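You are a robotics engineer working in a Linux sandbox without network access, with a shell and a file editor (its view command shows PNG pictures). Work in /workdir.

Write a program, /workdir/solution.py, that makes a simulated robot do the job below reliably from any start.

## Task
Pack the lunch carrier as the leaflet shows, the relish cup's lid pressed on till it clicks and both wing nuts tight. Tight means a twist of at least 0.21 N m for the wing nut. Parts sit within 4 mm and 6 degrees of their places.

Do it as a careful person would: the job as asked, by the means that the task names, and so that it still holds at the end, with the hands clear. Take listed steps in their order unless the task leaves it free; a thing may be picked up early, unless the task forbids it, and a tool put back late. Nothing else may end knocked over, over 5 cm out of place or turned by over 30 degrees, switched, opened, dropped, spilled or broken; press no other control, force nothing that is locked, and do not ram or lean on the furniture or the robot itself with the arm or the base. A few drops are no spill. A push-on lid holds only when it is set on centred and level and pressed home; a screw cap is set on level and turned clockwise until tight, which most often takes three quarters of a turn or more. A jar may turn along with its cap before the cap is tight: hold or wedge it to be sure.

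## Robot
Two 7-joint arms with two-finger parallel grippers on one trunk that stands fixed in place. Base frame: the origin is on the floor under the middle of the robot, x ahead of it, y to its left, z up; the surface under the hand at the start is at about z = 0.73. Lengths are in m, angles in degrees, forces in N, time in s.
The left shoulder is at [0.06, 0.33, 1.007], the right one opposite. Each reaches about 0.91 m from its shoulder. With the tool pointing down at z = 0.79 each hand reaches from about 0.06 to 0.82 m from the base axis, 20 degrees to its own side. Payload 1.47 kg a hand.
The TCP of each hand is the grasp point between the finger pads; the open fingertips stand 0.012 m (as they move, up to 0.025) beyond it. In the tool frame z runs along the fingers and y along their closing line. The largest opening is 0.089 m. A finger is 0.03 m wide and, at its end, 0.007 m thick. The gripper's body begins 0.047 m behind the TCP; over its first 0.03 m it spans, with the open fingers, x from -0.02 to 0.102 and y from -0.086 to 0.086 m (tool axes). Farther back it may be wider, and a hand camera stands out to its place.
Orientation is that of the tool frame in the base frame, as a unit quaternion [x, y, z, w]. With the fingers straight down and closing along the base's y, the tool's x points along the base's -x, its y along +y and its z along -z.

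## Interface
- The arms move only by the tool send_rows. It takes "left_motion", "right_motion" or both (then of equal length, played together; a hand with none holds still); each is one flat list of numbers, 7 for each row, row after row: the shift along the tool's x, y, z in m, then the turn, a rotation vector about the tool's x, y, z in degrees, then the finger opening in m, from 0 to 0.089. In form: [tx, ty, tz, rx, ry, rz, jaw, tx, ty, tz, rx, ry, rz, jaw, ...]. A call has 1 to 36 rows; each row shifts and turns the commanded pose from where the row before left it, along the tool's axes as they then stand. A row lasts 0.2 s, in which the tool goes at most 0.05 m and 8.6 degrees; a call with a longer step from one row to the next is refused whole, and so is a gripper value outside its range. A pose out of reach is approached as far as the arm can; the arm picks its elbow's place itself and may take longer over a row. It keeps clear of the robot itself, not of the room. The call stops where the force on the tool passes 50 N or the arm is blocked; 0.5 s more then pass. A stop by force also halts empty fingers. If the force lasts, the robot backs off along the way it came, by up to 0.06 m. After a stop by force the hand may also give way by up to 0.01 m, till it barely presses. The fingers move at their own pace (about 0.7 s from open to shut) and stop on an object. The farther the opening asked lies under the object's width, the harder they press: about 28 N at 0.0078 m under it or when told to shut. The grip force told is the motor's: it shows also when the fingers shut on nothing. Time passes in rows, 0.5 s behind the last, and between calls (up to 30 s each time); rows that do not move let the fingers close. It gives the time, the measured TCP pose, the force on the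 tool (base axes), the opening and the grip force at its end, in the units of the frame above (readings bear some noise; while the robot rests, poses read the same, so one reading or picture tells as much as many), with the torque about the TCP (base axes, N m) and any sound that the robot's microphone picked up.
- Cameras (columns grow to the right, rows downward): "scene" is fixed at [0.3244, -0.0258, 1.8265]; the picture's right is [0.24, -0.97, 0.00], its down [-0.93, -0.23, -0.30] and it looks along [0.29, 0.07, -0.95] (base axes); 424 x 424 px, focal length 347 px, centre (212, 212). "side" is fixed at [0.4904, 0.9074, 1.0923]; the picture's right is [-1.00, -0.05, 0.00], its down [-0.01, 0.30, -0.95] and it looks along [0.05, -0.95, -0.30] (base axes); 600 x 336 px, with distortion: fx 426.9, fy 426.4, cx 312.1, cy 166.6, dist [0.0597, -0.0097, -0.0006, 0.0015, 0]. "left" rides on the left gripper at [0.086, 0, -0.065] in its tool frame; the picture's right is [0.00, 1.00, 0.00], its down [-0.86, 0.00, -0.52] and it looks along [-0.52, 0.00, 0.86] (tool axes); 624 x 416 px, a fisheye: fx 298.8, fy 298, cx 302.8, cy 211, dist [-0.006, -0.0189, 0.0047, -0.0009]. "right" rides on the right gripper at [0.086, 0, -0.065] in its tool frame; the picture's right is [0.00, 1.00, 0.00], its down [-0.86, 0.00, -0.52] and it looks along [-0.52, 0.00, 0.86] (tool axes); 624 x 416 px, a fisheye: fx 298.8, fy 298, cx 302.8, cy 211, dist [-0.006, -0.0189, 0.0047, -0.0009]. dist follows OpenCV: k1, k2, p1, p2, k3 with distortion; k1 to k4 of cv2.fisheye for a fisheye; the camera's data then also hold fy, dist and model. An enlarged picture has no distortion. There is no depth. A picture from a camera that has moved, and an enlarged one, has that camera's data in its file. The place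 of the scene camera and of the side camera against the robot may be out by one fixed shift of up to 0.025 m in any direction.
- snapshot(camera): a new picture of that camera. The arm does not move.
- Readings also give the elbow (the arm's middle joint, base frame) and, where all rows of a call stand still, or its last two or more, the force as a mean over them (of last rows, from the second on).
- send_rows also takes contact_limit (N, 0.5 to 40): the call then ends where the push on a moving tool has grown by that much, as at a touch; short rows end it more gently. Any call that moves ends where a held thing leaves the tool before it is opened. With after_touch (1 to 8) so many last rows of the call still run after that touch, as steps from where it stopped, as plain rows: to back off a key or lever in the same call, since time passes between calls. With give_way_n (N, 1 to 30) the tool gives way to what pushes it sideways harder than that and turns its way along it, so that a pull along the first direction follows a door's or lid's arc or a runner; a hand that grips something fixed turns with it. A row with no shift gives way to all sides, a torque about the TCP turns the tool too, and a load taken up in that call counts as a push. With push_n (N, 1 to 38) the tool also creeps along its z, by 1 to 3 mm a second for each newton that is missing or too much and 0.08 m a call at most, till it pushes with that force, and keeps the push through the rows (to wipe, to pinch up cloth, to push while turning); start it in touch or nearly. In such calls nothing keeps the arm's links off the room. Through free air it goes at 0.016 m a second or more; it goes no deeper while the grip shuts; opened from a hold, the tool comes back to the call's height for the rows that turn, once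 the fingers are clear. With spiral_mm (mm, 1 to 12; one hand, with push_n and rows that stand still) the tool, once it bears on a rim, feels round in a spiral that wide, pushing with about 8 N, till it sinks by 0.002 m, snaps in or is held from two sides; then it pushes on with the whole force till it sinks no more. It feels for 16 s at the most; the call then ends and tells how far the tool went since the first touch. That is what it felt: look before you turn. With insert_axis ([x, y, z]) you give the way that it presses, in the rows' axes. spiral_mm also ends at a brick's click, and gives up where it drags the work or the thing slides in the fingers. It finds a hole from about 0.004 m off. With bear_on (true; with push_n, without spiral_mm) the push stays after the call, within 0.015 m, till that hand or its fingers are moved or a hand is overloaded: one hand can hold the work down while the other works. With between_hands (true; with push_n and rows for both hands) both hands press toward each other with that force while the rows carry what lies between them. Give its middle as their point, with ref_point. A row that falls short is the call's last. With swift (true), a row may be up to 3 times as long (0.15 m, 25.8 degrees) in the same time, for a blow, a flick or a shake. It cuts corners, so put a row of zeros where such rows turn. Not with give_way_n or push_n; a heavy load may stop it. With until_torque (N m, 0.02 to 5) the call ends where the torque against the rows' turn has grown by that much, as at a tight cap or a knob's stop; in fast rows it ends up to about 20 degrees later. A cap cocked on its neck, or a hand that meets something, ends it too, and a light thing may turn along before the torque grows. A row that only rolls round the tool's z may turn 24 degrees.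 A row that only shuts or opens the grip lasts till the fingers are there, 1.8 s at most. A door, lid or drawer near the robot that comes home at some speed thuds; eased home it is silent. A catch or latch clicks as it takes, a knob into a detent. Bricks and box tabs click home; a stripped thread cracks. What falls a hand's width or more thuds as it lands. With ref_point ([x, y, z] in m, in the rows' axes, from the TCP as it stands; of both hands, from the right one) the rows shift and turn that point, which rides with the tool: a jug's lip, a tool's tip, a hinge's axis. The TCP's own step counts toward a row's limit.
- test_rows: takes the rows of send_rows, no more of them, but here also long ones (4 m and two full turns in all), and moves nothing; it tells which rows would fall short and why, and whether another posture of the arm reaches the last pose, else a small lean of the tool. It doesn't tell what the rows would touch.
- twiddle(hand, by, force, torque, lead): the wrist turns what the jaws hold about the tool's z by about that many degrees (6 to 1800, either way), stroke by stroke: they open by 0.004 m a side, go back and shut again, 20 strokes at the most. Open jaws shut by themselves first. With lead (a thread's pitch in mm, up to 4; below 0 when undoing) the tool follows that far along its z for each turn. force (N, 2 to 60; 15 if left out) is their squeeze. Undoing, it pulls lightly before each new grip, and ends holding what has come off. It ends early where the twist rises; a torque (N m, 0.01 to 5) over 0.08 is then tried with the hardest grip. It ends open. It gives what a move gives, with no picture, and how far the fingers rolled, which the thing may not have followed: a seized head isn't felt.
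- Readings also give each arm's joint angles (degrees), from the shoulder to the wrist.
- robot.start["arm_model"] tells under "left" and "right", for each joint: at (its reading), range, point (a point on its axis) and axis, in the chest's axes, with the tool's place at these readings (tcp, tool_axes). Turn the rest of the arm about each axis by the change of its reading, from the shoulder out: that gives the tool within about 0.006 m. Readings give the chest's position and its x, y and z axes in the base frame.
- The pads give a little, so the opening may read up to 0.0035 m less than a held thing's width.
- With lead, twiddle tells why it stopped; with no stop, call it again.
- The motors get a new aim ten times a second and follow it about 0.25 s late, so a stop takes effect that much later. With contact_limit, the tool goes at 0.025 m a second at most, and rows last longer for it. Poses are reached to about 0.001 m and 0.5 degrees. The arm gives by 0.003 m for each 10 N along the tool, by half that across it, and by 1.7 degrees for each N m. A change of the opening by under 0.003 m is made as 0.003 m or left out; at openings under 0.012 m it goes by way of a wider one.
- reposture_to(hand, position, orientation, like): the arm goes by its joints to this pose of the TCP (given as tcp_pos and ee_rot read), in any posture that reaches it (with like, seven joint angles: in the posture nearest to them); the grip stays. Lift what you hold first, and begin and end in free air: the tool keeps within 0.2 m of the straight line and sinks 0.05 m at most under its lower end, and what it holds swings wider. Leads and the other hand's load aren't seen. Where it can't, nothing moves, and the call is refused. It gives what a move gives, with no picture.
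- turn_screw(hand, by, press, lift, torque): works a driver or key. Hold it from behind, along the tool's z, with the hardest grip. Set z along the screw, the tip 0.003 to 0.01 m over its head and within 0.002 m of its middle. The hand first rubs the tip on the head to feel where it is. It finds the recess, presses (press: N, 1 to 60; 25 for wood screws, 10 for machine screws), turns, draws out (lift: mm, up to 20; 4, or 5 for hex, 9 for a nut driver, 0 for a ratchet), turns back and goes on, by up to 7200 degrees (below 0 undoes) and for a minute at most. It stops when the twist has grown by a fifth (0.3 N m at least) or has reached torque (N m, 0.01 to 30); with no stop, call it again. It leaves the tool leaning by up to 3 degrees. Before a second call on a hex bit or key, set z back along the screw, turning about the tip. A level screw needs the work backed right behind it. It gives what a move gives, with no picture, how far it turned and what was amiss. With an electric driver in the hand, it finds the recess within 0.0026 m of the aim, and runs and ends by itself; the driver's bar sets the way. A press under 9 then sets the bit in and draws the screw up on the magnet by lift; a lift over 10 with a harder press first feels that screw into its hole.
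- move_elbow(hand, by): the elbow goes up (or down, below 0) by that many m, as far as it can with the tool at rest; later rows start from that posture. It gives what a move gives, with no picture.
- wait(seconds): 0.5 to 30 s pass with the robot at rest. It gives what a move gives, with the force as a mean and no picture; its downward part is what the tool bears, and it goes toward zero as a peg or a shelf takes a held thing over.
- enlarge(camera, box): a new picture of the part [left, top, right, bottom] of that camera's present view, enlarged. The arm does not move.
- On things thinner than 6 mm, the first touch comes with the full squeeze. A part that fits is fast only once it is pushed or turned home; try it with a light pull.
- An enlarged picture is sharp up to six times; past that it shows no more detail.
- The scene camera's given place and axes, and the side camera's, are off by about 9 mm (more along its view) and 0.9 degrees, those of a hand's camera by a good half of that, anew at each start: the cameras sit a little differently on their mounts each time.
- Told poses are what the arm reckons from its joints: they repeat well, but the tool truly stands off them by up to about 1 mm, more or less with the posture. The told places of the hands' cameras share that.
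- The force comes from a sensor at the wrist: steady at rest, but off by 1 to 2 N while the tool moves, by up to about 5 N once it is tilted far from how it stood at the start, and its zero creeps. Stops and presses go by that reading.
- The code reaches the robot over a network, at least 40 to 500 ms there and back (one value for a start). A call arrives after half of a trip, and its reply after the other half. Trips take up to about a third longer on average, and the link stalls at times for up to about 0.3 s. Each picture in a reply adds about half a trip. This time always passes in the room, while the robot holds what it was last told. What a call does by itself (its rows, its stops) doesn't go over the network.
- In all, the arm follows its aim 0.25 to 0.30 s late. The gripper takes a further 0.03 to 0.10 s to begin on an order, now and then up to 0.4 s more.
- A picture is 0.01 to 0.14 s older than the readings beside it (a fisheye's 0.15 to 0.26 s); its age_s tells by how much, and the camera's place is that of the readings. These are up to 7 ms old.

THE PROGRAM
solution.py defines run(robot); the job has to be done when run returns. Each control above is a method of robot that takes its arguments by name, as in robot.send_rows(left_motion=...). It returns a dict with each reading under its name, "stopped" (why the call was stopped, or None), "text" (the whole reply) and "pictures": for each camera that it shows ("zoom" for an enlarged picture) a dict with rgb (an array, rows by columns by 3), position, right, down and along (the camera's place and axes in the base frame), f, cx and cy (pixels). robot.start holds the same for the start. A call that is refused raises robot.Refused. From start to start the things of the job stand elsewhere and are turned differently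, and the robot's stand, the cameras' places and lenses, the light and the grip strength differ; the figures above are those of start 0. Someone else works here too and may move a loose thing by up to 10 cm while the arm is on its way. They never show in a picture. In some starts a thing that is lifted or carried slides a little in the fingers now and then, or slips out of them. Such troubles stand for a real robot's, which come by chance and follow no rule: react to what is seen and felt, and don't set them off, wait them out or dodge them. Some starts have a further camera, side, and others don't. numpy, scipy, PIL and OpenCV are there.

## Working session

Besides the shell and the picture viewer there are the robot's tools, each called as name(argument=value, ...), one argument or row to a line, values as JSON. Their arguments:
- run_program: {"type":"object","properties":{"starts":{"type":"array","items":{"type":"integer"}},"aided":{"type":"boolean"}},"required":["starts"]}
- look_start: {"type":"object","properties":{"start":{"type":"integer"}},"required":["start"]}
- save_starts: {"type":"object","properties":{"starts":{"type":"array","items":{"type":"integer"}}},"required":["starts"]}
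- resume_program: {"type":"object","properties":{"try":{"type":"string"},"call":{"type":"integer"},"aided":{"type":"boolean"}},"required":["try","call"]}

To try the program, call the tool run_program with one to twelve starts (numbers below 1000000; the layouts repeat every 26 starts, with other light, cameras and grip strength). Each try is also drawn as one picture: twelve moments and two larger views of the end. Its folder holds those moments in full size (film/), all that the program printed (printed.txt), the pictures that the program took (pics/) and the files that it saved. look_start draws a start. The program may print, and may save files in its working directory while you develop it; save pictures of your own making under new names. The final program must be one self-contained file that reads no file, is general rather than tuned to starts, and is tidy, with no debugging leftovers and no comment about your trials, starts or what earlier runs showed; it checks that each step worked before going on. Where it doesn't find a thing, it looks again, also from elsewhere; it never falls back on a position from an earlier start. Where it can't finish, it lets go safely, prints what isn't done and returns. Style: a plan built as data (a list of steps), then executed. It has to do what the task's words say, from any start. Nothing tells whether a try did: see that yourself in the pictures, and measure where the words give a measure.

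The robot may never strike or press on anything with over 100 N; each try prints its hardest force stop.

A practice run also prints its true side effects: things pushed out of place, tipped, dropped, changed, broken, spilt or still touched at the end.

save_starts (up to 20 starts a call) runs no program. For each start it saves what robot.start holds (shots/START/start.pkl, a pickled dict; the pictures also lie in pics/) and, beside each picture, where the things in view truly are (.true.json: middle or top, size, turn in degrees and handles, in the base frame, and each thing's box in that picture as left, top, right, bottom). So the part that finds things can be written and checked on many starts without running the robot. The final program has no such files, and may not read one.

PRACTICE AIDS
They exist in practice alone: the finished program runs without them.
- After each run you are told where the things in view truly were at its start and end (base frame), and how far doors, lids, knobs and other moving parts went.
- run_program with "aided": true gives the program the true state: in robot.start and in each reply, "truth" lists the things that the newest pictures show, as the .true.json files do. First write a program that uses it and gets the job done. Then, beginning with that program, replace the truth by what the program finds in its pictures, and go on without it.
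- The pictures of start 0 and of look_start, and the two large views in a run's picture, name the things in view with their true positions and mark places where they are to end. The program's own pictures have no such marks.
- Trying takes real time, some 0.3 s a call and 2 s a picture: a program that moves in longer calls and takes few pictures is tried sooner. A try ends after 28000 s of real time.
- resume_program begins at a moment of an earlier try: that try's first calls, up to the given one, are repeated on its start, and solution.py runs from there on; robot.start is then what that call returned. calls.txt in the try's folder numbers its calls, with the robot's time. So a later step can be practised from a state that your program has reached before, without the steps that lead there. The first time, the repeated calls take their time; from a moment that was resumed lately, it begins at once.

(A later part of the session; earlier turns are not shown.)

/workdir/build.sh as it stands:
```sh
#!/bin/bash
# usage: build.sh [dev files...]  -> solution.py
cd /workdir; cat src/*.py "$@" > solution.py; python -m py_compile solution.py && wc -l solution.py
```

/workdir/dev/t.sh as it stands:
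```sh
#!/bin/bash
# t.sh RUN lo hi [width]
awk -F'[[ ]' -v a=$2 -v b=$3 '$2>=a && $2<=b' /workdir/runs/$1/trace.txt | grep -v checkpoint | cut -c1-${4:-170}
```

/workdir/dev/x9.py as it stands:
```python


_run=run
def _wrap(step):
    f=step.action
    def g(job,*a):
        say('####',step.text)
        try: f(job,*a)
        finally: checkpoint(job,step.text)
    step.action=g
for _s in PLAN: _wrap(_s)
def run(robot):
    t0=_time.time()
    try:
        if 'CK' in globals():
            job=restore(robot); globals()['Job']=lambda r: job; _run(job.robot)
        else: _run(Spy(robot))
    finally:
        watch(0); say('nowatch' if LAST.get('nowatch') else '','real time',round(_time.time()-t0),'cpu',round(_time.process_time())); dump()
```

```bash
cd /workdir; dev/t.sh 038_start137 23 120 175; ./build.sh dev/hooks.py dev/x9.py; cp -r src /tmp/src_040
```

```text
[23 50s] follow frame [557.8 -82.9 728.1] y28.8 t0.0 q0.85 frame [557.8 -82.9 730.1] y28.8 t0.0
[23 50s] #### thread the blue pan on the rods
[23 50s] == blue pan right grip [ -0.  -54.   53.1] y-0.0 t180.0 at [ 563.2 -440.3  737.8] y2.1 t2.5
[27 56s] rod [620.7 -48.  930.6] was [622.6 -47.3 930.1] elev 77 q0.81
[31 60s] rod [ 490.8 -118.9  930.9] was [ 492.9 -118.5  930.1] elev 76 q0.77
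[31 60s] frame [555.6 -83.5 730.1] y28.6 t0.0 miss 0.03
[31 60s] == blue pan right grip [ -0.  -54.   53.1] y-0.0 t180.0 at [ 563.2 -440.3  737.8] y2.1 t2.5
[36 68s] sight blue pan [ 561.7 -440.4  739.8] y-0.1 t0.7 q0.91
[36 68s] == blue pan right grip [ -0.  -54.   53.1] y-0.0 t180.0 at [ 561.7 -440.4  739.8] y-0.1 t0.7
[40 72s] sight blue pan [ 561.4 -440.5  740. ] y-0.2 t0.5 q0.91
[42 75s] feel True tool [ 561.6 -494.2  792.3] y-0.3 t179.6 F [0.3 0.2 0.2]
[43 76s] closed r [ 561.9 -494.3  792.6] y-0.3 t179.5 lag [ 1.1 -0.2  0.5] F [0.7 0.2 0.9] M [ 0.    0.16 -0.04] jaw 5.7 27.1
[44 78s] feel True load [ 561.6 -440.3  764.3] y-0.2 t0.4 F [-0.1  0.1 -2.5]
[46 79s] hold vs plan [-0.1 -1.   0.2 -0.5  0.1 -1.3] q0.87 jaw 5.3 27.4
[47 81s] stop: stopped in row 4 (right hand): the held thing left the tool; the commanded pose is now the measured one
[47 81s] >>> Could not thread the blue pan on the rods: the right arm was stopped: stopped in row 4 (right hand): the held thing left the tool; the commanded pose is now the m
[47 81s] #### look over the table and find the frame
[56 94s] survey l (0.62, 0.29) yellow pan:0.78 green pan:0.36 red pan:0.84 handle:0.30 pan lid:0.98 relish cup:0.88 relish cup lid:0.85 known 6
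[62 109s] seek blue pan z738 q0.86 [ 565.4 -457.   738.5] y1.5 t2.7
[62 109s] survey r (0.62, 0.29) blue pan:0.86 green pan:0.78 handle:0.64 known 9
[66 117s] follow frame [557.  -82.8 729.2] y28.9 t0.0 q0.69 frame [557.  -82.8 730.1] y28.9 t0.0
[67 117s] follow frame [557.6 -82.7 728.2] y28.8 t0.0 q0.86 frame [557.6 -82.7 730.1] y28.8 t0.0
[67 117s] #### thread the blue pan on the rods
[67 117s] == blue pan right grip [-10.7 -53.   52.8] y-15.0 t172.0 at [ 565.4 -457.   738.5] y1.5 t2.7
[71 123s] rod [620.7 -47.9 930.6] was [622.4 -47.1 930.1] elev 72 q0.87
[75 127s] rod [ 491.  -119.4  931. ] was [ 492.8 -118.4  930.1] elev 72 q0.85
[75 127s] frame [555.6 -83.7 730.1] y28.9 t0.0 miss 0.06
[75 127s] == blue pan right grip [-10.7 -53.   52.8] y-15.0 t172.0 at [ 565.4 -457.   738.5] y1.5 t2.7
[79 134s] sight blue pan [ 563.3 -457.1  740. ] y-1.0 t0.4 q0.90
[79 134s] == blue pan right grip [-10.7 -53.   52.8] y-15.0 t172.0 at [ 563.3 -457.1  740. ] y-1.0 t0.4
[83 138s] sight blue pan [ 562.9 -457.3  740. ] y-1.2 t0.5 q0.91
[85 141s] feel True tool [ 551.2 -510.3  792.8] y-16.2 t172.6 F [0.1 0.2 0.3]
[86 142s] closed r [ 551.2 -510.1  792.7] y-16.2 t172.5 lag [ 0.6 -0.1 -0.1] F [-0.2  1.   0.2] M [-0.09 -0.04  0.02] jaw 4.9 26.6
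[87 144s] feel True load [ 563.3 -458.   765. ] y-1.2 t0.6 F [ 0.1  0.1 -2.4]
[90 146s] hold vs plan [ 0.1 -2.5 -2.  -1.7  1.5 -2.2] q0.88 jaw 4.9 26.3
[94 154s] rod [620.7 -48.  930.9] was [620.5 -48.  930.1] elev 77 q0.85
[98 157s] hold vs plan [ 0.  -2.6 -2.2 -1.8  1.6 -2.2] q0.88 jaw 5.3 26.9
[99 160s] feel True load [554.3 -83.9 912.5] y29.1 t0.2 F [ 0.   0.2 -2.2]
[107 169s] lined [ 0.4 -0.2  0.1] asked [1.2 0.  0.7]
[108 173s] feel True load [556.  -83.7 890.4] y28.7 t0.3 F [ 0.1  0.3 -2. ]
[110 174s] rod [620.5 -48.1 931.2] was [620.5 -48.  930.1] elev 42 q0.75
[112 184s] feel False load [557.6 -84.1 737.5] y28.6 t0.2 F [-0.1  0.2 -1.7]
[117 189s] sight blue pan [557.9 -84.  737.7] y28.7 t0.5 q0.84
[117 189s] #### thread the yellow pan on the rods
[117 189s] == yellow pan left grip [ 0.  54.  53.1] y-0.0 t180.0 at [533.5 352.6 738.1] y13.4 t0.6
2167 solution.py
```

View /workdir/runs/039_start137/film.png

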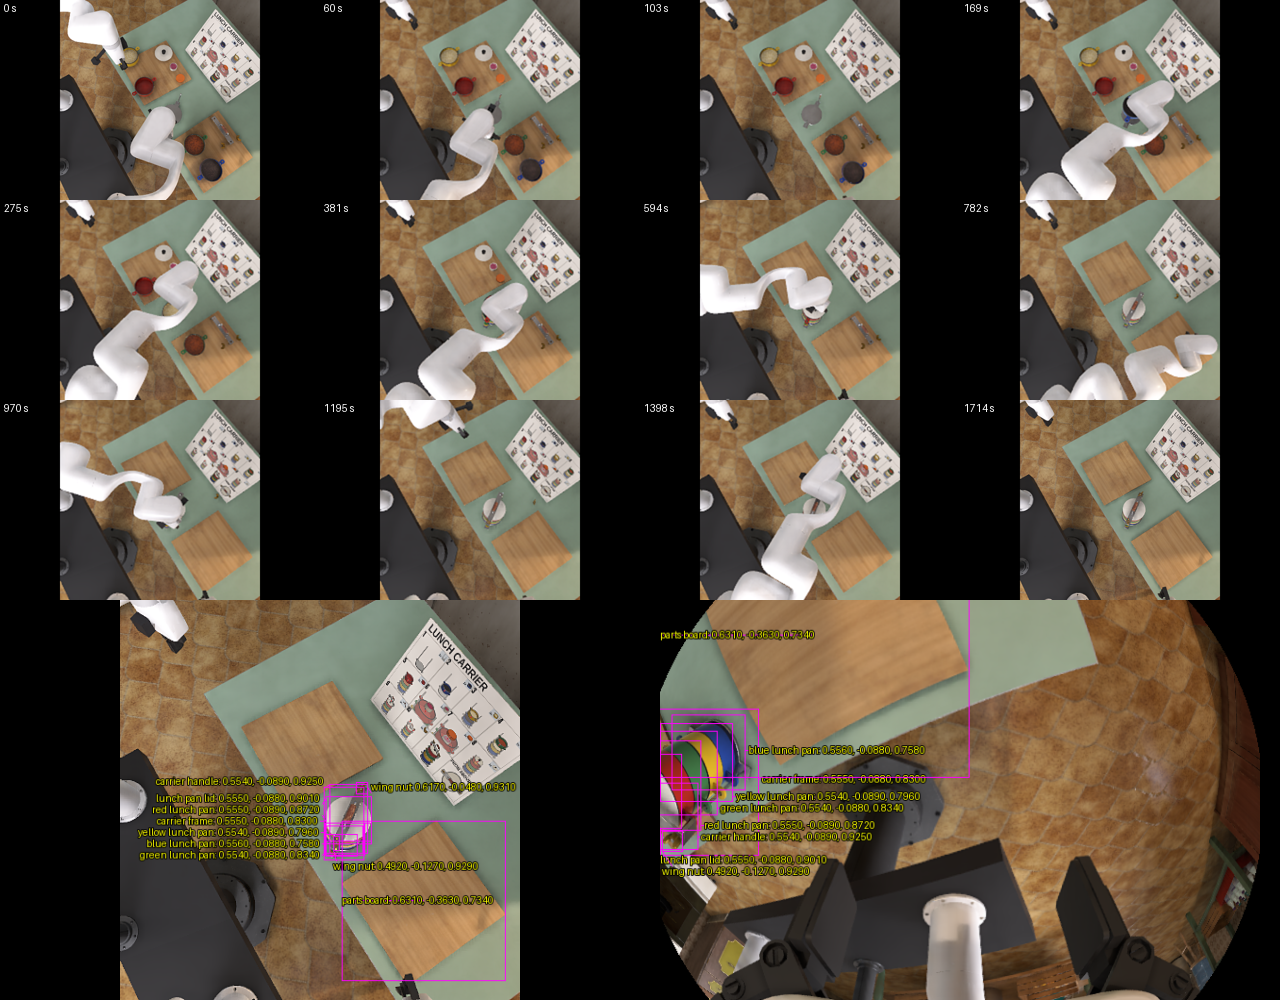

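run_program(
  starts=[140,141,142,143,144,145,146,147,148,150,151,152],
)

```text
start 140: the program ran to its end; ended at 1854 s after 978 calls; force stops 0; side effects: none; picture: runs/040_start140/film.png
truly, at the start (base frame, m): carrier frame middle [0.591, -0.098, 0.83], turned -90.0 degrees; blue lunch pan middle [0.574, -0.463, 0.759], turned 40.0 degrees; yellow lunch pan middle [0.521, 0.348, 0.759], turned 14.0 degrees; green lunch pan middle [0.56, -0.29, 0.759], turned 0.0 degrees; red lunch pan middle [0.569, 0.13, 0.759], turned -1.0 degrees; relish cup middle [0.744, 0.168, 0.75], turned -91.0 degrees; lunch pan lid middle [0.744, 0.283, 0.751], turned -91.0 degrees; carrier handle middle [0.735, -0.31, 0.778], turned -90.0 degrees; relish cup lid middle [0.743, 0.086, 0.744], turned -91.0 degrees; wing nut middle [0.705, -0.465, 0.747], turned -90.0 degrees; wing nut middle [0.764, -0.429, 0.745], turned 7.0 degrees; parts board middle [0.63, -0.365, 0.734], turned -90.0 degrees; parts board middle [0.64, 0.204, 0.734], turned -91.0 degrees
truly, at the end (base frame, m): carrier frame middle [0.59, -0.095, 0.83], turned -91.0 degrees; blue lunch pan middle [0.59, -0.096, 0.757], turned 89.0 degrees; yellow lunch pan middle [0.591, -0.097, 0.795], turned -91.0 degrees; green lunch pan middle [0.591, -0.095, 0.833], turned 89.0 degrees; red lunch pan middle [0.59, -0.096, 0.871], turned 89.0 degrees; relish cup middle [0.59, -0.097, 0.871], turned -51.0 degrees; lunch pan lid middle [0.589, -0.097, 0.9], turned -51.0 degrees; carrier handle middle [0.591, -0.096, 0.925], turned -91.0 degrees; relish cup lid middle [0.59, -0.097, 0.88], turned -51.0 degrees; wing nut middle [0.592, -0.021, 0.929], turned -29.0 degrees; wing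 nut middle [0.589, -0.169, 0.929], turned 138.0 degrees; parts board middle [0.63, -0.364, 0.734], turned -90.0 degrees
truly, parts that move: second towel arm turns from 0 (shut) to 122 (open) degrees: 77 at the start, 77 to 77 on the way, 77 at the end
[978 1854s] The carrier is packed and both wing nuts are tight.

start 141: the program ran to its end; ended at 1577 s after 1018 calls; force stops 0; side effects: none; picture: runs/040_start141/film.png
truly, at the start (base frame, m): carrier frame middle [0.548, -0.026, 0.83], turned 175.0 degrees; blue lunch pan middle [0.536, -0.409, 0.759], turned -71.0 degrees; yellow lunch pan middle [0.56, 0.33, 0.759], turned 0.0 degrees; green lunch pan middle [0.56, -0.24, 0.759], turned 0.0 degrees; red lunch pan middle [0.56, 0.18, 0.759], turned 0.0 degrees; relish cup middle [0.784, 0.236, 0.75], turned 169.0 degrees; lunch pan lid middle [0.733, 0.335, 0.751], turned -90.0 degrees; carrier handle middle [0.744, -0.416, 0.774], turned -91.0 degrees; relish cup lid middle [0.735, 0.138, 0.744], turned -90.0 degrees; wing nut middle [0.705, -0.415, 0.747], turned -90.0 degrees; wing nut middle [0.656, -0.401, 0.745], turned 0.0 degrees; parts board middle [0.63, -0.315, 0.734], turned -90.0 degrees; parts board middle [0.63, 0.255, 0.734], turned -90.0 degrees
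truly, at the end (base frame, m): carrier frame middle [0.547, -0.024, 0.83], turned 174.0 degrees; blue lunch pan middle [0.548, -0.024, 0.757], turned -6.0 degrees; yellow lunch pan middle [0.547, -0.024, 0.795], turned -6.0 degrees; green lunch pan middle [0.548, -0.024, 0.833], turned -5.0 degrees; red lunch pan middle [0.548, -0.024, 0.871], turned -5.0 degrees; relish cup middle [0.548, -0.024, 0.871], turned -32.0 degrees; lunch pan lid middle [0.546, -0.025, 0.9], turned 148.0 degrees; carrier handle middle [0.547, -0.024, 0.925], turned -5.0 degrees; relish cup lid middle [0.548, -0.024, 0.88], turned -31.0 degrees; wing nut middle [0.473, -0.017, 0.929], turned -122.0 degrees; wing nut middle [0.621, -0.032, 0.929], turned 155.0 degrees; parts board middle [0.63, -0.315, 0.734], turned -90.0 degrees; parts board middle [0.63, 0.255, 0.734], turned -90.0 degrees
truly, parts that move: second towel arm turns from 0 (shut) to 122 (open) degrees: 77 at the start, 77 to 77 on the way, 77 at the end
[1018 1577s] The carrier is packed and both wing nuts are tight.

start 142: the program ran to its end; ended at 1679 s after 1003 calls; force stops 0; side effects: none; picture: runs/040_start142/film.png
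truly, at the start (base frame, m): carrier frame middle [0.546, -0.044, 0.83], turned 8.0 degrees; blue lunch pan middle [0.49, -0.463, 0.759], turned 57.0 degrees; yellow lunch pan middle [0.56, 0.28, 0.759], turned 0.0 degrees; green lunch pan middle [0.56, -0.29, 0.759], turned 0.0 degrees; red lunch pan middle [0.56, 0.13, 0.759], turned 0.0 degrees; relish cup middle [0.735, 0.17, 0.75], turned -90.0 degrees; lunch pan lid middle [0.733, 0.285, 0.751], turned -90.0 degrees; carrier handle middle [0.735, -0.31, 0.778], turned -90.0 degrees; relish cup lid middle [0.735, 0.088, 0.744], turned -90.0 degrees; wing nut middle [0.679, -0.436, 0.745], turned 38.0 degrees; wing nut middle [0.784, -0.432, 0.745], turned -98.0 degrees; parts board middle [0.63, 0.205, 0.734], turned -90.0 degrees; parts board middle [0.63, -0.365, 0.734], turned -90.0 degrees
truly, at the end (base frame, m): carrier frame middle [0.543, -0.033, 0.83], turned 14.0 degrees; blue lunch pan middle [0.543, -0.033, 0.757], turned -166.0 degrees; yellow lunch pan middle [0.543, -0.033, 0.795], turned 14.0 degrees; green lunch pan middle [0.544, -0.033, 0.833], turned 15.0 degrees; red lunch pan middle [0.543, -0.033, 0.871], turned 14.0 degrees; relish cup middle [0.541, -0.033, 0.871], turned -44.0 degrees; lunch pan lid middle [0.543, -0.035, 0.9], turned -24.0 degrees; carrier handle middle [0.544, -0.032, 0.925], turned -165.0 degrees; relish cup lid middle [0.541, -0.033, 0.88], turned -24.0 degrees; wing nut middle [0.472, -0.051, 0.929], turned 54.0 degrees; wing nut middle [0.615, -0.014, 0.929], turned 140.0 degrees; parts board middle [0.63, -0.365, 0.734], turned -90.0 degrees
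truly, parts that move: brown carton back wall turns from 90 (shut) to 0 (open) degrees: 178 at the start, 178 to 178 on the way, 178 at the end; brown carton back bottom flap turns from 90 (shut) to 0 (open) degrees: 0 at the start, 0 to 0 on the way, 0 at the end; brown carton right bottom flap turns from 90 (shut) to 0 (open) degrees: -0 at the start, -0 to -0 on the way, -0 at the end; second towel arm turns from 0 (shut) to 122 (open) degrees: 77 at the start, 77 to 77 on the way, 77 at the end; lowest towel arm turns from 0 (shut) to 122 (open) degrees: 42 at the start, 42 to 42 on the way, 42 at the end
[1003 1679s] The carrier is packed and both wing nuts are tight.

start 143: the program ran to its end; ended at 1651 s after 1026 calls; force stops 0; side effects: none; picture: runs/040_start143/film.png
truly, at the start (base frame, m): carrier frame middle [0.56, 0.019, 0.83], turned -11.0 degrees; blue lunch pan middle [0.524, -0.347, 0.759], turned -15.0 degrees; yellow lunch pan middle [0.569, 0.456, 0.759], turned -175.0 degrees; green lunch pan middle [0.56, -0.19, 0.759], turned 0.0 degrees; red lunch pan middle [0.555, 0.235, 0.759], turned 0.0 degrees; relish cup middle [0.73, 0.274, 0.75], turned -90.0 degrees; lunch pan lid middle [0.729, 0.389, 0.751], turned -90.0 degrees; carrier handle middle [0.735, -0.21, 0.778], turned -90.0 degrees; relish cup lid middle [0.73, 0.192, 0.744], turned -90.0 degrees; wing nut middle [0.68, -0.327, 0.745], turned 115.0 degrees; wing nut middle [0.781, -0.285, 0.745], turned 28.0 degrees; parts board middle [0.625, 0.31, 0.734], turned -90.0 degrees; parts board middle [0.63, -0.265, 0.734], turned -90.0 degrees
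truly, at the end (base frame, m): carrier frame middle [0.562, 0.023, 0.83], turned -15.0 degrees; blue lunch pan middle [0.563, 0.024, 0.757], turned -15.0 degrees; yellow lunch pan middle [0.562, 0.022, 0.795], turned 165.0 degrees; green lunch pan middle [0.562, 0.023, 0.833], turned -16.0 degrees; red lunch pan middle [0.563, 0.022, 0.871], turned -15.0 degrees; relish cup middle [0.562, 0.02, 0.871], turned 6.0 degrees; lunch pan lid middle [0.561, 0.022, 0.9], turned 146.0 degrees; carrier handle middle [0.563, 0.022, 0.925], turned 165.0 degrees; relish cup lid middle [0.562, 0.02, 0.88], turned -54.0 degrees; wing nut middle [0.491, 0.042, 0.929], turned 15.0 degrees; wing nut middle [0.633, 0.003, 0.929], turned 148.0 degrees; parts board middle [0.625, 0.31, 0.734], turned -90.0 degrees; parts board middle [0.63, -0.265, 0.734], turned -90.0 degrees
truly, parts that move: second towel arm turns from 0 (shut) to 122 (open) degrees: 77 at the start, 77 to 77 on the way, 77 at the end
[26 54s] Could not look over the table and find the frame: the right camera does not show its fingers clearly.
[1026 1651s] The carrier is packed and both wing nuts are tight.

start 144: the program ran to its end; ended at 1831 s after 1151 calls; force stops 0; side effects: none; picture: runs/040_start144/film.png
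truly, at the start (base frame, m): carrier frame middle [0.54, -0.069, 0.83], turned 3.0 degrees; blue lunch pan middle [0.531, -0.459, 0.759], turned -31.0 degrees; yellow lunch pan middle [0.548, 0.348, 0.759], turned 44.0 degrees; green lunch pan middle [0.56, -0.29, 0.759], turned 0.0 degrees; red lunch pan middle [0.56, 0.13, 0.759], turned 0.0 degrees; relish cup middle [0.724, 0.187, 0.75], turned -167.0 degrees; lunch pan lid middle [0.733, 0.285, 0.751], turned -90.0 degrees; carrier handle middle [0.735, -0.31, 0.778], turned -90.0 degrees; relish cup lid middle [0.735, 0.088, 0.744], turned -90.0 degrees; wing nut middle [0.782, -0.374, 0.745], turned 123.0 degrees; wing nut middle [0.763, -0.431, 0.745], turned 81.0 degrees; parts board middle [0.63, -0.365, 0.734], turned -90.0 degrees; parts board middle [0.63, 0.205, 0.734], turned -90.0 degrees
truly, at the end (base frame, m): carrier frame middle [0.538, -0.069, 0.83], turned -1.0 degrees; blue lunch pan middle [0.539, -0.069, 0.757], turned -1.0 degrees; yellow lunch pan middle [0.538, -0.07, 0.795], turned -1.0 degrees; green lunch pan middle [0.538, -0.069, 0.833], turned -2.0 degrees; red lunch pan middle [0.539, -0.068, 0.871], turned -1.0 degrees; relish cup middle [0.539, -0.069, 0.871], turned -130.0 degrees; lunch pan lid middle [0.539, -0.068, 0.9], turned 148.0 degrees; carrier handle middle [0.539, -0.069, 0.925], turned -1.0 degrees; relish cup lid middle [0.539, -0.069, 0.88], turned -53.0 degrees; wing nut middle [0.464, -0.068, 0.929], turned 161.0 degrees; wing nut middle [0.612, -0.07, 0.929], turned 155.0 degrees; parts board middle [0.631, -0.365, 0.734], turned -90.0 degrees
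truly, parts that move: second towel arm turns from 0 (shut) to 122 (open) degrees: 77 at the start, 77 to 77 on the way, 77 at the end; lowest towel arm turns from 0 (shut) to 122 (open) degrees: 42 at the start, 42 to 42 on the way, 42 at the end
[339 509s] Could not set the pan lid on the red pan: the left arm was stopped: stopped in row 5 (left hand): the held thing left the tool; the commanded pose is now the measured one.
[420 635s] Could not thread the handle on the rods: the right arm was stopped: stopped in row 5 (right hand): the held thing left the tool; the commanded pose is now the measured one.
[467 733s] Could not thread the handle on the rods: the right arm was stopped: stopped in row 9 (right hand): the held thing left the tool; the commanded pose is now the measured one.
[794 1299s] Could not set the second wing nut on the other rod: the right arm was stopped: stopped in row 26 (right hand): the held thing left the tool; the commanded pose is now the measured one.
[1151 1831s] The carrier is packed and both wing nuts are tight.

start 145: the program ran to its end; ended at 2039 s after 1108 calls; force stops 0; side effects: none; picture: runs/040_start145/film.png
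truly, at the start (base frame, m): carrier frame middle [0.611, 0.067, 0.83], turned -81.0 degrees; blue lunch pan middle [0.61, -0.29, 0.759], turned 0.0 degrees; yellow lunch pan middle [0.594, 0.442, 0.759], turned 148.0 degrees; green lunch pan middle [0.61, -0.14, 0.759], turned 0.0 degrees; red lunch pan middle [0.601, 0.282, 0.759], turned -2.0 degrees; relish cup middle [0.778, 0.315, 0.75], turned -92.0 degrees; lunch pan lid middle [0.78, 0.43, 0.751], turned -92.0 degrees; carrier handle middle [0.785, -0.16, 0.778], turned -90.0 degrees; relish cup lid middle [0.774, 0.233, 0.744], turned -92.0 degrees; wing nut middle [0.724, -0.27, 0.745], turned -177.0 degrees; wing nut middle [0.744, -0.24, 0.745], turned -179.0 degrees; parts board middle [0.674, 0.354, 0.734], turned -92.0 degrees
truly, at the end (base frame, m): carrier frame middle [0.613, 0.074, 0.83], turned -79.0 degrees; blue lunch pan middle [0.614, 0.073, 0.757], turned -79.0 degrees; yellow lunch pan middle [0.614, 0.074, 0.795], turned -79.0 degrees; green lunch pan middle [0.614, 0.074, 0.833], turned 101.0 degrees; red lunch pan middle [0.613, 0.073, 0.871], turned -79.0 degrees; relish cup middle [0.613, 0.074, 0.871], turned 110.0 degrees; lunch pan lid middle [0.611, 0.073, 0.9], turned 29.0 degrees; carrier handle middle [0.613, 0.074, 0.925], turned -79.0 degrees; relish cup lid middle [0.613, 0.074, 0.88], turned 30.0 degrees; wing nut middle [0.599, 0.146, 0.929], turned 25.0 degrees; wing nut middle [0.627, 0.001, 0.929], turned 124.0 degrees; parts board middle [0.674, 0.354, 0.734], turned -92.0 degrees
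[268 505s] Could not set the lid on the relish cup: the relish cup lid is not in the fingers as it was.
[303 584s] Could not set the lid on the relish cup: the relish cup lid is no longer where it was.
[1108 2039s] The carrier is packed and both wing nuts are tight.

start 146: the program ran to its end; ended at 1151 s after 631 calls; force stops 0; side effects: none; picture: runs/040_start146/film.png
truly, at the start (base frame, m): carrier frame middle [0.593, -0.028, 0.83], turned 90.0 degrees; blue lunch pan middle [0.56, -0.39, 0.759], turned 0.0 degrees; yellow lunch pan middle [0.52, 0.363, 0.759], turned -148.0 degrees; green lunch pan middle [0.56, -0.24, 0.759], turned 0.0 degrees; red lunch pan middle [0.56, 0.18, 0.759], turned 0.0 degrees; relish cup middle [0.735, 0.22, 0.75], turned -90.0 degrees; lunch pan lid middle [0.733, 0.335, 0.751], turned -90.0 degrees; carrier handle middle [0.735, -0.26, 0.778], turned -90.0 degrees; relish cup lid middle [0.735, 0.138, 0.744], turned -90.0 degrees; wing nut middle [0.682, -0.347, 0.745], turned 59.0 degrees; wing nut middle [0.791, -0.393, 0.745], turned 61.0 degrees; parts board middle [0.63, 0.255, 0.734], turned -90.0 degrees; parts board middle [0.63, -0.315, 0.734], turned -90.0 degrees
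truly, at the end (base frame, m): 
[207 366s] Could not thread the red pan on the rods: the red pan is no longer where it was.
[291 512s] Could not set the relish cup in the red pan: the left arm was stopped: stopped in row 8 (left hand): the held thing left the tool; the commanded pose is now the measured one.
[444 781s] Could not set the pan lid on the red pan: the left arm was stopped: stopped in row 17 (left hand): the held thing left the tool; the commanded pose is now the measured one.
[471 829s] Could not set the pan lid on the red pan: the pan lid is no longer where it was.
[494 876s] Could not set the pan lid on the red pan: the pan lid is no longer where it was.
[518 924s] Could not set the pan lid on the red pan: the pan lid is no longer where it was.
[544 975s] Could not set the pan lid on the red pan: the pan lid is no longer where it was.
[566 1020s] Could not set the pan lid on the red pan: the pan lid is no longer where it was.
[589 1066s] Could not set the pan lid on the red pan: the pan lid is no longer where it was.
[613 1114s] Could not set the pan lid on the red pan: the pan lid is no longer where it was.
[631 1151s] Not done: set the pan lid on the red pan; thread the handle on the rods; set the first wing nut on a rod; spin the first wing nut down; set the second wing nut on the other rod; spin the second wing nut down; tighten the first wing nut; tighten the second wing nut.

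start 147: the program ran to its end; ended at 1731 s after 1029 calls; force stops 0; side effects: none; picture: runs/040_start147/film.png
truly, at the start (base frame, m): carrier frame middle [0.541, 0.061, 0.83], turned 178.0 degrees; blue lunch pan middle [0.514, -0.35, 0.759], turned -178.0 degrees; yellow lunch pan middle [0.544, 0.396, 0.759], turned -170.0 degrees; green lunch pan middle [0.568, -0.162, 0.759], turned 114.0 degrees; red lunch pan middle [0.56, 0.23, 0.759], turned 0.0 degrees; relish cup middle [0.735, 0.27, 0.75], turned -90.0 degrees; lunch pan lid middle [0.733, 0.385, 0.751], turned -90.0 degrees; carrier handle middle [0.735, -0.21, 0.778], turned -90.0 degrees; relish cup lid middle [0.735, 0.188, 0.744], turned -90.0 degrees; wing nut middle [0.694, -0.328, 0.745], turned 133.0 degrees; wing nut middle [0.79, -0.271, 0.745], turned 90.0 degrees; parts board middle [0.63, 0.305, 0.734], turned -90.0 degrees; parts board middle [0.63, -0.265, 0.734], turned -90.0 degrees
truly, at the end (base frame, m): carrier frame middle [0.542, 0.06, 0.83], turned 176.0 degrees; blue lunch pan middle [0.543, 0.061, 0.757], turned 176.0 degrees; yellow lunch pan middle [0.543, 0.06, 0.795], turned 176.0 degrees; green lunch pan middle [0.543, 0.061, 0.833], turned -4.0 degrees; red lunch pan middle [0.542, 0.06, 0.871], turned -4.0 degrees; relish cup middle [0.542, 0.058, 0.871], turned -52.0 degrees; lunch pan lid middle [0.541, 0.058, 0.9], turned 128.0 degrees; carrier handle middle [0.543, 0.061, 0.925], turned 176.0 degrees; relish cup lid middle [0.542, 0.058, 0.88], turned -32.0 degrees; wing nut middle [0.468, 0.066, 0.929], turned -14.0 degrees; wing nut middle [0.616, 0.055, 0.929], turned 124.0 degrees; parts board middle [0.63, 0.305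, 0.734], turned -90.0 degrees; parts board middle [0.63, -0.265, 0.734], turned -90.0 degrees
truly, parts that move: second towel arm turns from 0 (shut) to 122 (open) degrees: 77 at the start, 77 to 77 on the way, 77 at the end; lowest towel arm turns from 0 (shut) to 122 (open) degrees: 42 at the start, 42 to 42 on the way, 42 at the end
[1029 1731s] The carrier is packed and both wing nuts are tight.

start 148: the program ran to its end; ended at 1585 s after 1031 calls; force stops 0; side effects: none; picture: runs/040_start148/film.png
truly, at the start (base frame, m): carrier frame middle [0.55, 0.006, 0.83], turned -155.0 degrees; blue lunch pan middle [0.56, -0.34, 0.759], turned 0.0 degrees; yellow lunch pan middle [0.56, 0.403, 0.759], turned 109.0 degrees; green lunch pan middle [0.56, -0.19, 0.759], turned 0.0 degrees; red lunch pan middle [0.555, 0.232, 0.759], turned 0.0 degrees; relish cup middle [0.73, 0.27, 0.75], turned -90.0 degrees; lunch pan lid middle [0.729, 0.385, 0.751], turned -90.0 degrees; carrier handle middle [0.735, -0.21, 0.778], turned -90.0 degrees; relish cup lid middle [0.73, 0.188, 0.744], turned -90.0 degrees; wing nut middle [0.776, -0.269, 0.745], turned 7.0 degrees; wing nut middle [0.734, -0.332, 0.745], turned -152.0 degrees; parts board middle [0.63, -0.265, 0.734], turned -90.0 degrees; parts board middle [0.626, 0.306, 0.734], turned -90.0 degrees
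truly, at the end (base frame, m): carrier frame middle [0.552, 0.011, 0.83], turned -160.0 degrees; blue lunch pan middle [0.553, 0.011, 0.757], turned 20.0 degrees; yellow lunch pan middle [0.551, 0.01, 0.795], turned 20.0 degrees; green lunch pan middle [0.552, 0.01, 0.833], turned 19.0 degrees; red lunch pan middle [0.553, 0.01, 0.871], turned 19.0 degrees; relish cup middle [0.553, 0.01, 0.871], turned -16.0 degrees; lunch pan lid middle [0.552, 0.01, 0.9], turned 144.0 degrees; carrier handle middle [0.551, 0.011, 0.925], turned -160.0 degrees; relish cup lid middle [0.553, 0.01, 0.88], turned -56.0 degrees; wing nut middle [0.621, 0.036, 0.929], turned -162.0 degrees; wing nut middle [0.482, -0.014, 0.929], turned 117.0 degrees; parts board middle [0.625, 0.306, 0.734], turned -90.0 degrees; parts board middle [0.63, -0.266, 0.734], turned -90.0 degrees
truly, parts that move: second towel arm turns from 0 (shut) to 122 (open) degrees: 77 at the start, 77 to 77 on the way, 77 at the end; lowest towel arm turns from 0 (shut) to 122 (open) degrees: 42 at the start, 42 to 42 on the way, 42 at the end
[1031 1585s] The carrier is packed and both wing nuts are tight.

start 150: the program ran to its end; ended at 1532 s after 1002 calls; force stops 0; side effects: none; picture: runs/040_start150/film.png
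truly, at the start (base frame, m): carrier frame middle [0.59, -0.03, 0.83], turned -90.0 degrees; blue lunch pan middle [0.56, -0.39, 0.759], turned 0.0 degrees; yellow lunch pan middle [0.557, 0.404, 0.759], turned 101.0 degrees; green lunch pan middle [0.519, -0.225, 0.759], turned -29.0 degrees; red lunch pan middle [0.565, 0.184, 0.759], turned -1.0 degrees; relish cup middle [0.741, 0.22, 0.75], turned -91.0 degrees; lunch pan lid middle [0.741, 0.335, 0.751], turned -91.0 degrees; carrier handle middle [0.735, -0.26, 0.778], turned -90.0 degrees; relish cup lid middle [0.739, 0.138, 0.744], turned -91.0 degrees; wing nut middle [0.679, -0.348, 0.745], turned 68.0 degrees; wing nut middle [0.76, -0.415, 0.747], turned -90.0 degrees; parts board middle [0.63, -0.315, 0.734], turned -90.0 degrees; parts board middle [0.637, 0.257, 0.734], turned -91.0 degrees
truly, at the end (base frame, m): carrier frame middle [0.594, -0.027, 0.83], turned -92.0 degrees; blue lunch pan middle [0.594, -0.027, 0.757], turned 87.0 degrees; yellow lunch pan middle [0.594, -0.028, 0.795], turned -92.0 degrees; green lunch pan middle [0.594, -0.027, 0.833], turned 87.0 degrees; red lunch pan middle [0.595, -0.027, 0.871], turned -92.0 degrees; relish cup middle [0.594, -0.027, 0.871], turned -54.0 degrees; lunch pan lid middle [0.594, -0.025, 0.9], turned 86.0 degrees; carrier handle middle [0.594, -0.027, 0.925], turned -92.0 degrees; relish cup lid middle [0.594, -0.027, 0.88], turned -54.0 degrees; wing nut middle [0.591, -0.101, 0.929], turned 131.0 degrees; wing nut middle [0.597, 0.047, 0.929], turned 165.0 degrees; parts board middle [0.63, -0.315, 0.734], turned -90.0 degrees; parts board middle [0.637, 0.257, 0.734], turned -91.0 degrees
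truly, parts that move: second towel arm turns from 0 (shut) to 122 (open) degrees: 77 at the start, 77 to 77 on the way, 77 at the end; third towel arm turns from 0 (shut) to 122 (open) degrees: 117 at the start, 117 to 117 on the way, 117 at the end
[1002 1532s] The carrier is packed and both wing nuts are tight.

start 151: the program ran to its end; ended at 1817 s after 994 calls; force stops 0; side effects: none; picture: runs/040_start151/film.png
truly, at the start (base frame, m): carrier frame middle [0.578, 0.003, 0.83], turned -90.0 degrees; blue lunch pan middle [0.56, -0.34, 0.759], turned 0.0 degrees; yellow lunch pan middle [0.565, 0.464, 0.759], turned 59.0 degrees; green lunch pan middle [0.528, -0.191, 0.759], turned -10.0 degrees; red lunch pan middle [0.56, 0.23, 0.759], turned 0.0 degrees; relish cup middle [0.735, 0.27, 0.75], turned -90.0 degrees; lunch pan lid middle [0.733, 0.385, 0.751], turned -90.0 degrees; carrier handle middle [0.735, -0.21, 0.778], turned -90.0 degrees; relish cup lid middle [0.735, 0.188, 0.744], turned -90.0 degrees; wing nut middle [0.672, -0.357, 0.745], turned -84.0 degrees; wing nut middle [0.782, -0.365, 0.745], turned -170.0 degrees; parts board middle [0.63, 0.305, 0.734], turned -90.0 degrees; parts board middle [0.63, -0.265, 0.734], turned -90.0 degrees
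truly, at the end (base frame, m): carrier frame middle [0.58, 0.005, 0.83], turned -90.0 degrees; blue lunch pan middle [0.581, 0.005, 0.757], turned 90.0 degrees; yellow lunch pan middle [0.58, 0.006, 0.795], turned -89.0 degrees; green lunch pan middle [0.581, 0.006, 0.833], turned 90.0 degrees; red lunch pan middle [0.581, 0.006, 0.871], turned -89.0 degrees; relish cup middle [0.582, 0.006, 0.871], turned -70.0 degrees; lunch pan lid middle [0.579, 0.006, 0.9], turned -129.0 degrees; carrier handle middle [0.579, 0.006, 0.925], turned -89.0 degrees; relish cup lid middle [0.582, 0.006, 0.88], turned -30.0 degrees; wing nut middle [0.579, 0.079, 0.929], turned 18.0 degrees; wing nut middle [0.58, -0.069, 0.929], turned 124.0 degrees; parts board middle [0.63, 0.305, 0.734], turned -90.0 degrees; parts board middle [0.63, -0.265, 0.734], turned -90.0 degrees
truly, parts that move: second towel arm turns from 0 (shut) to 122 (open) degrees: 77 at the start, 77 to 77 on the way, 77 at the end; third towel arm turns from 0 (shut) to 122 (open) degrees: 117 at the start, 117 to 117 on the way, 117 at the end
[994 1816s] The carrier is packed and both wing nuts are tight.

start 152: the program ran to its end; ended at 2106 s after 1268 calls; force stops 0; side effects: none; picture: runs/040_start152/film.png
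truly, at the start (base frame, m): carrier frame middle [0.535, 0.011, 0.83], turned -66.0 degrees; blue lunch pan middle [0.56, -0.34, 0.759], turned 0.0 degrees; yellow lunch pan middle [0.543, 0.416, 0.759], turned -150.0 degrees; green lunch pan middle [0.56, -0.19, 0.759], turned 0.0 degrees; red lunch pan middle [0.56, 0.23, 0.759], turned 0.0 degrees; relish cup middle [0.735, 0.27, 0.75], turned -90.0 degrees; lunch pan lid middle [0.733, 0.385, 0.751], turned -90.0 degrees; carrier handle middle [0.735, -0.21, 0.778], turned -90.0 degrees; relish cup lid middle [0.735, 0.188, 0.744], turned -90.0 degrees; wing nut middle [0.703, -0.34, 0.745], turned -20.0 degrees; wing nut middle [0.781, -0.302, 0.745], turned 177.0 degrees; parts board middle [0.63, 0.305, 0.734], turned -90.0 degrees; parts board middle [0.63, -0.265, 0.734], turned -90.0 degrees
truly, at the end (base frame, m): carrier frame middle [0.534, 0.013, 0.83], turned -67.0 degrees; blue lunch pan middle [0.534, 0.014, 0.757], turned 113.0 degrees; yellow lunch pan middle [0.535, 0.013, 0.795], turned 112.0 degrees; green lunch pan middle [0.535, 0.012, 0.833], turned 113.0 degrees; red lunch pan middle [0.534, 0.012, 0.871], turned -67.0 degrees; relish cup middle [0.535, 0.011, 0.871], turned -111.0 degrees; lunch pan lid middle [0.533, 0.012, 0.9], turned 128.0 degrees; carrier handle middle [0.534, 0.013, 0.925], turned -68.0 degrees; relish cup lid middle [0.535, 0.011, 0.88], turned -52.0 degrees; wing nut middle [0.506, 0.081, 0.929], turned -9.0 degrees; wing nut middle [0.563, -0.055, 0.929], turned 135.0 degrees; parts board middle [0.63, 0.305, 0.734], turned -90.0 degrees; parts board middle [0.63, -0.265, 0.734], turned -90.0 degrees
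truly, parts that move: second towel arm turns from 0 (shut) to 122 (open) degrees: 77 at the start, 77 to 77 on the way, 77 at the end
[148 266s] Could not thread the green pan on the rods: the left arm was stopped: stopped in row 4 (left hand): the held thing left the tool; the commanded pose is now the measured one.
[287 499s] Could not set the relish cup in the red pan: the relish cup is no longer where it was.
[490 828s] Could not thread the handle on the rods: the handle does not go over the rods.
[545 920s] Could not set the first wing nut on a rod: the right arm was stopped: stopped in row 32 (right hand): the held thing left the tool; the commanded pose is now the measured one.
[839 1400s] Could not set the second wing nut on the other rod: the right arm was stopped: stopped in row 8 (right hand): the held thing left the tool; the commanded pose is now the measured one.
[1268 2106s] The carrier is packed and both wing nuts are tight.
```

```bash
cd /workdir; dev/t.sh 040_start146 395 640 190
```

```text
[397 700s] SOUND ['heard: snap'] []
[397 700s] bearing r [593.9 -27.4 910.7] y40.3 t179.1 lag [  3.1   1.1 -14.4] F [-0.6 -1.1 18.1] M [-0.02  0.18  0.02] jaw 0.0 21.8
[398 704s] #### centre the relish cup in the red pan
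[403 709s] sight red pan [594.  -27.7 851.8] y-90.6 t0.4 q0.80
[404 709s] sight relish cup lid [595.  -30.5 871.8] y0.1 t0.3 q0.96
[404 709s] == relish cup lid left grip [ 0.  -0.  23.6] y-80.0 t180.0 at [595.  -30.5 871.8] y0.1 t0.3
[410 725s] sight relish cup lid [595.5 -31.  873.4] y0.1 t0.2 q0.91
[410 725s] == relish cup lid left grip [ 0.  -0.  23.6] y-80.0 t180.0 at [595.5 -31.  873.4] y0.1 t0.2
[415 732s] sight relish cup lid [595.5 -30.4 873. ] y0.1 t0.3 q0.91
[417 736s] feel True tool [594.7 -31.4 898.6] y-80.1 t179.8 F [-1.6  0.3 -0.3]
[418 738s] closed l [594.4 -31.3 898.8] y-79.9 t179.6 lag [ 0.8  1.2 -2.2] F [-1.5  0.3 -0.3] M [-0.06 -0.2   0.  ] jaw 52.0 16.2
[420 741s] feel True tool [593.  -29.2 898.9] y-79.9 t179.6 F [-1.1  0.5 -0.1]
[426 749s] sight red pan [594.1 -28.6 850.8] y-90.8 t0.1 q0.81
[427 749s] sight relish cup lid [592.7 -29.8 872.9] y-0.1 t6.8 q0.96
[427 749s] #### set the pan lid on the red pan
[427 749s] == pan lid left grip [ 0.   0.  35.4] y80.0 t180.0 at [734.4 335.2 738.6] y-0.0 t0.4
[432 761s] sight pan lid [732.7 335.7 737.2] y0.0 t0.3 q0.97
[432 761s] == pan lid left grip [ 0.   0.  35.4] y80.0 t180.0 at [732.7 335.7 737.2] y0.0 t0.3
[436 766s] sight pan lid [732.7 335.4 737.4] y0.0 t0.3 q0.96
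[438 770s] feel True tool [732.6 333.8 774.2] y79.8 t179.7 F [-1.3  0.8 -0.4]
[439 771s] closed l [732.6 333.9 774.5] y79.8 t179.7 lag [-1.3  0.1 -1.7] F [-1.2  0.8 -0.3] M [-0.09 -0.26 -0.01] jaw 24.4 25.2
[440 773s] feel True load [733.2 334.1 764.9] y0.0 t0.3 F [-1.7  0.7 -1.2]
[443 776s] hold vs plan [ 0.2  1.4 -1.6  0.   0.2  0.2] q0.90 jaw 24.4 24.6
[444 781s] SOUND ['heard: thud'] []
[444 781s] stop: stopped in row 17 (left hand): the held thing left the tool; the commanded pose is now the measured one
[444 781s] >>> Could not set the pan lid on the red pan: the left arm was stopped: stopped in row 17 (left hand): the held thing left the tool; the commanded pose is now the measured one.
[444 781s] #### look over the table and find the frame
[450 789s] seek pan lid z738 q0.55 [681.4  50.  738.7] y0.0 t2.5
[450 789s] survey l (0.62, 0.29) handle:0.28 pan lid:0.55 known 8
[456 801s] survey r (0.62, 0.29) handle:0.72 known 9
[460 808s] follow red pan [594.2 -27.9 850.3] y-90.6 t0.5 q0.75 frame [593.4 -26.9 729.9] y89.5 t0.0
[461 808s] follow red pan [594.  -27.9 851.6] y-90.8 t0.5 q0.80 frame [593.2 -26.9 729.9] y89.4 t0.0
[461 808s] #### set the pan lid on the red pan
[461 808s] == pan lid left grip [ 1.2  6.6 38.8] y80.0 t164.0 at [681.4  50.  738.7] y0.0 t2.5
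[471 829s] >>> Could not set the pan lid on the red pan: the pan lid is no longer where it was.
[471 829s] #### look over the table and find the frame
[476 840s] seek pan lid z738 q0.56 [681.1  51.  739.4] y0.0 t2.4
[476 840s] survey l (0.62, 0.29) handle:0.28 pan lid:0.56 known 8
[482 851s] survey r (0.62, 0.29) handle:0.69 known 9
[486 859s] follow red pan [595.  -27.9 850.5] y-90.8 t1.0 q0.77 frame [594.3 -27.  729.9] y89.3 t0.0
[487 859s] follow red pan [594.1 -28.  851.6] y-90.8 t0.5 q0.80 frame [593.3 -27.  729.9] y89.3 t0.0
[487 859s] #### set the pan lid on the red pan
[487 859s] == pan lid left grip [ 1.2  6.6 38.8] y80.0 t164.0 at [681.1  51.  739.4] y0.0 t2.4
[494 876s] >>> Could not set the pan lid on the red pan: the pan lid is no longer where it was.
[494 876s] #### look over the table and find the frame
[499 886s] seek pan lid z738 q0.56 [681.1  50.8 739.1] y0.0 t2.7
[499 886s] survey l (0.62, 0.29) handle:0.30 pan lid:0.56 known 8
[505 898s] survey r (0.62, 0.29) handle:0.73 known 9
[509 905s] follow red pan [594.4 -27.7 850.2] y-90.6 t0.2 q0.75 frame [593.6 -26.8 729.9] y89.5 t0.0
[510 905s] follow red pan [593.7 -27.9 851.8] y-90.8 t0.4 q0.80 frame [593.  -27.  729.9] y89.4 t0.0
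[510 905s] #### set the pan lid on the red pan
[510 905s] == pan lid left grip [ 1.2  6.6 38.8] y80.0 t164.0 at [681.1  50.8 739.1] y0.0 t2.7
[518 924s] >>> Could not set the pan lid on the red pan: the pan lid is no longer where it was.
[518 924s] #### look over the table and find the frame
[523 934s] seek pan lid z738 q0.56 [681.6  51.8 740.9] y0.0 t1.5
[523 934s] survey l (0.62, 0.29) handle:0.31 pan lid:0.56 known 8
[529 946s] survey r (0.62, 0.29) handle:0.69 known 9
[533 954s] follow red pan [594.2 -27.7 850.3] y-90.8 t0.6 q0.76 frame [593.5 -26.7 729.9] y89.3 t0.0
[534 954s] follow red pan [593.8 -28.  851.6] y-90.8 t0.6 q0.80 frame [593.  -27.1 729.9] y89.4 t0.0
[534 954s] #### set the pan lid on the red pan
[534 954s] == pan lid left grip [ 1.2  6.6 38.8] y80.0 t164.0 at [681.6  51.8 740.9] y0.0 t1.5
[541 971s] sight pan lid [681.4  51.5 742.1] y0.0 t0.3 q0.57
[541 971s] == pan lid left grip [ 1.2  6.6 38.8] y80.0 t164.0 at [681.4  51.5 742.1] y0.0 t0.3
[544 975s] >>> Could not set the pan lid on the red pan: the pan lid is no longer where it was.
[544 975s] #### look over the table and find the frame
[549 986s] seek pan lid z738 q0.57 [681.3  50.4 738.9] y0.0 t2.1
[549 986s] survey l (0.62, 0.29) handle:0.29 pan lid:0.57 known 8
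[555 997s] survey r (0.62, 0.29) handle:0.71 known 9
[559 1004s] follow red pan [594.6 -27.8 850.3] y-90.7 t0.3 q0.74 frame [593.8 -26.9 729.9] y89.4 t0.0
[560 1004s] follow red pan [593.9 -27.9 851.5] y-90.8 t0.6 q0.79 frame [593.1 -26.9 729.9] y89.4 t0.0
[560 1004s] #### set the pan lid on the red pan
[560 1004s] == pan lid left grip [ 1.2  6.6 38.8] y80.0 t164.0 at [681.3  50.4 738.9] y0.0 t2.1
[566 1020s] >>> Could not set the pan lid on the red pan: the pan lid is no longer where it was.
[566 1020s] #### look over the table and find the frame
[571 1030s] seek pan lid z738 q0.56 [681.   50.8 739.3] y0.0 t2.3
[571 1030s] survey l (0.62, 0.29) handle:0.30 pan lid:0.56 known 8
[577 1042s] survey r (0.62, 0.29) handle:0.70 known 9
[581 1049s] follow red pan [594.1 -28.2 850.3] y-90.8 t0.6 q0.77 frame [593.3 -27.3 729.9] y89.4 t0.0
[582 1049s] follow red pan [593.8 -28.  851.4] y-90.7 t0.5 q0.80 frame [593.  -27.1 729.9] y89.4 t0.0
[582 1049s] #### set the pan lid on the red pan
[582 1049s] == pan lid left grip [ 1.2  6.6 38.8] y80.0 t164.0 at [681.   50.8 739.3] y0.0 t2.3
[589 1066s] >>> Could not set the pan lid on the red pan: the pan lid is no longer where it was.
[589 1066s] #### look over the table and find the frame
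[594 1077s] seek pan lid z738 q0.56 [681.2  50.6 739.2] y0.0 t2.7
[594 1077s] survey l (0.62, 0.29) handle:0.26 pan lid:0.56 known 8
[600 1088s] survey r (0.62, 0.29) handle:0.73 known 9
[605 1097s] follow red pan [594.6 -27.7 850.4] y-90.6 t0.3 q0.76 frame [593.8 -26.8 729.9] y89.5 t0.1
[606 1097s] follow red pan [594.  -27.9 851.5] y-90.8 t0.5 q0.80 frame [593.2 -26.9 729.9] y89.4 t0.1
[606 1097s] #### set the pan lid on the red pan
[606 1097s] == pan lid left grip [ 1.2  6.6 38.8] y80.0 t164.0 at [681.2  50.6 739.2] y0.0 t2.7
[613 1114s] >>> Could not set the pan lid on the red pan: the pan lid is no longer where it was.
[613 1114s] #### look over the table and find the frame
[618 1124s] seek pan lid z738 q0.56 [681.2  49.8 738.7] y0.0 t2.4
[618 1124s] survey l (0.62, 0.29) handle:0.30 pan lid:0.56 known 8
[624 1136s] survey r (0.62, 0.29) handle:0.68 known 9
[628 1143s] follow red pan [594.4 -28.1 850.1] y-90.7 t0.6 q0.75 frame [593.6 -27.1 729.9] y89.5 t0.2
[629 1143s] follow red pan [593.8 -27.9 851.5] y-90.8 t0.6 q0.80 frame [593.  -27.  729.9] y89.4 t0.4
[631 1151s] >>> Not done: set the pan lid on the red pan; thread the handle on the rods; set the first wing nut on a rod; spin the first wing nut down; set the second wing nut on the other r
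[631 1151s]  real time 1852 cpu 146
```

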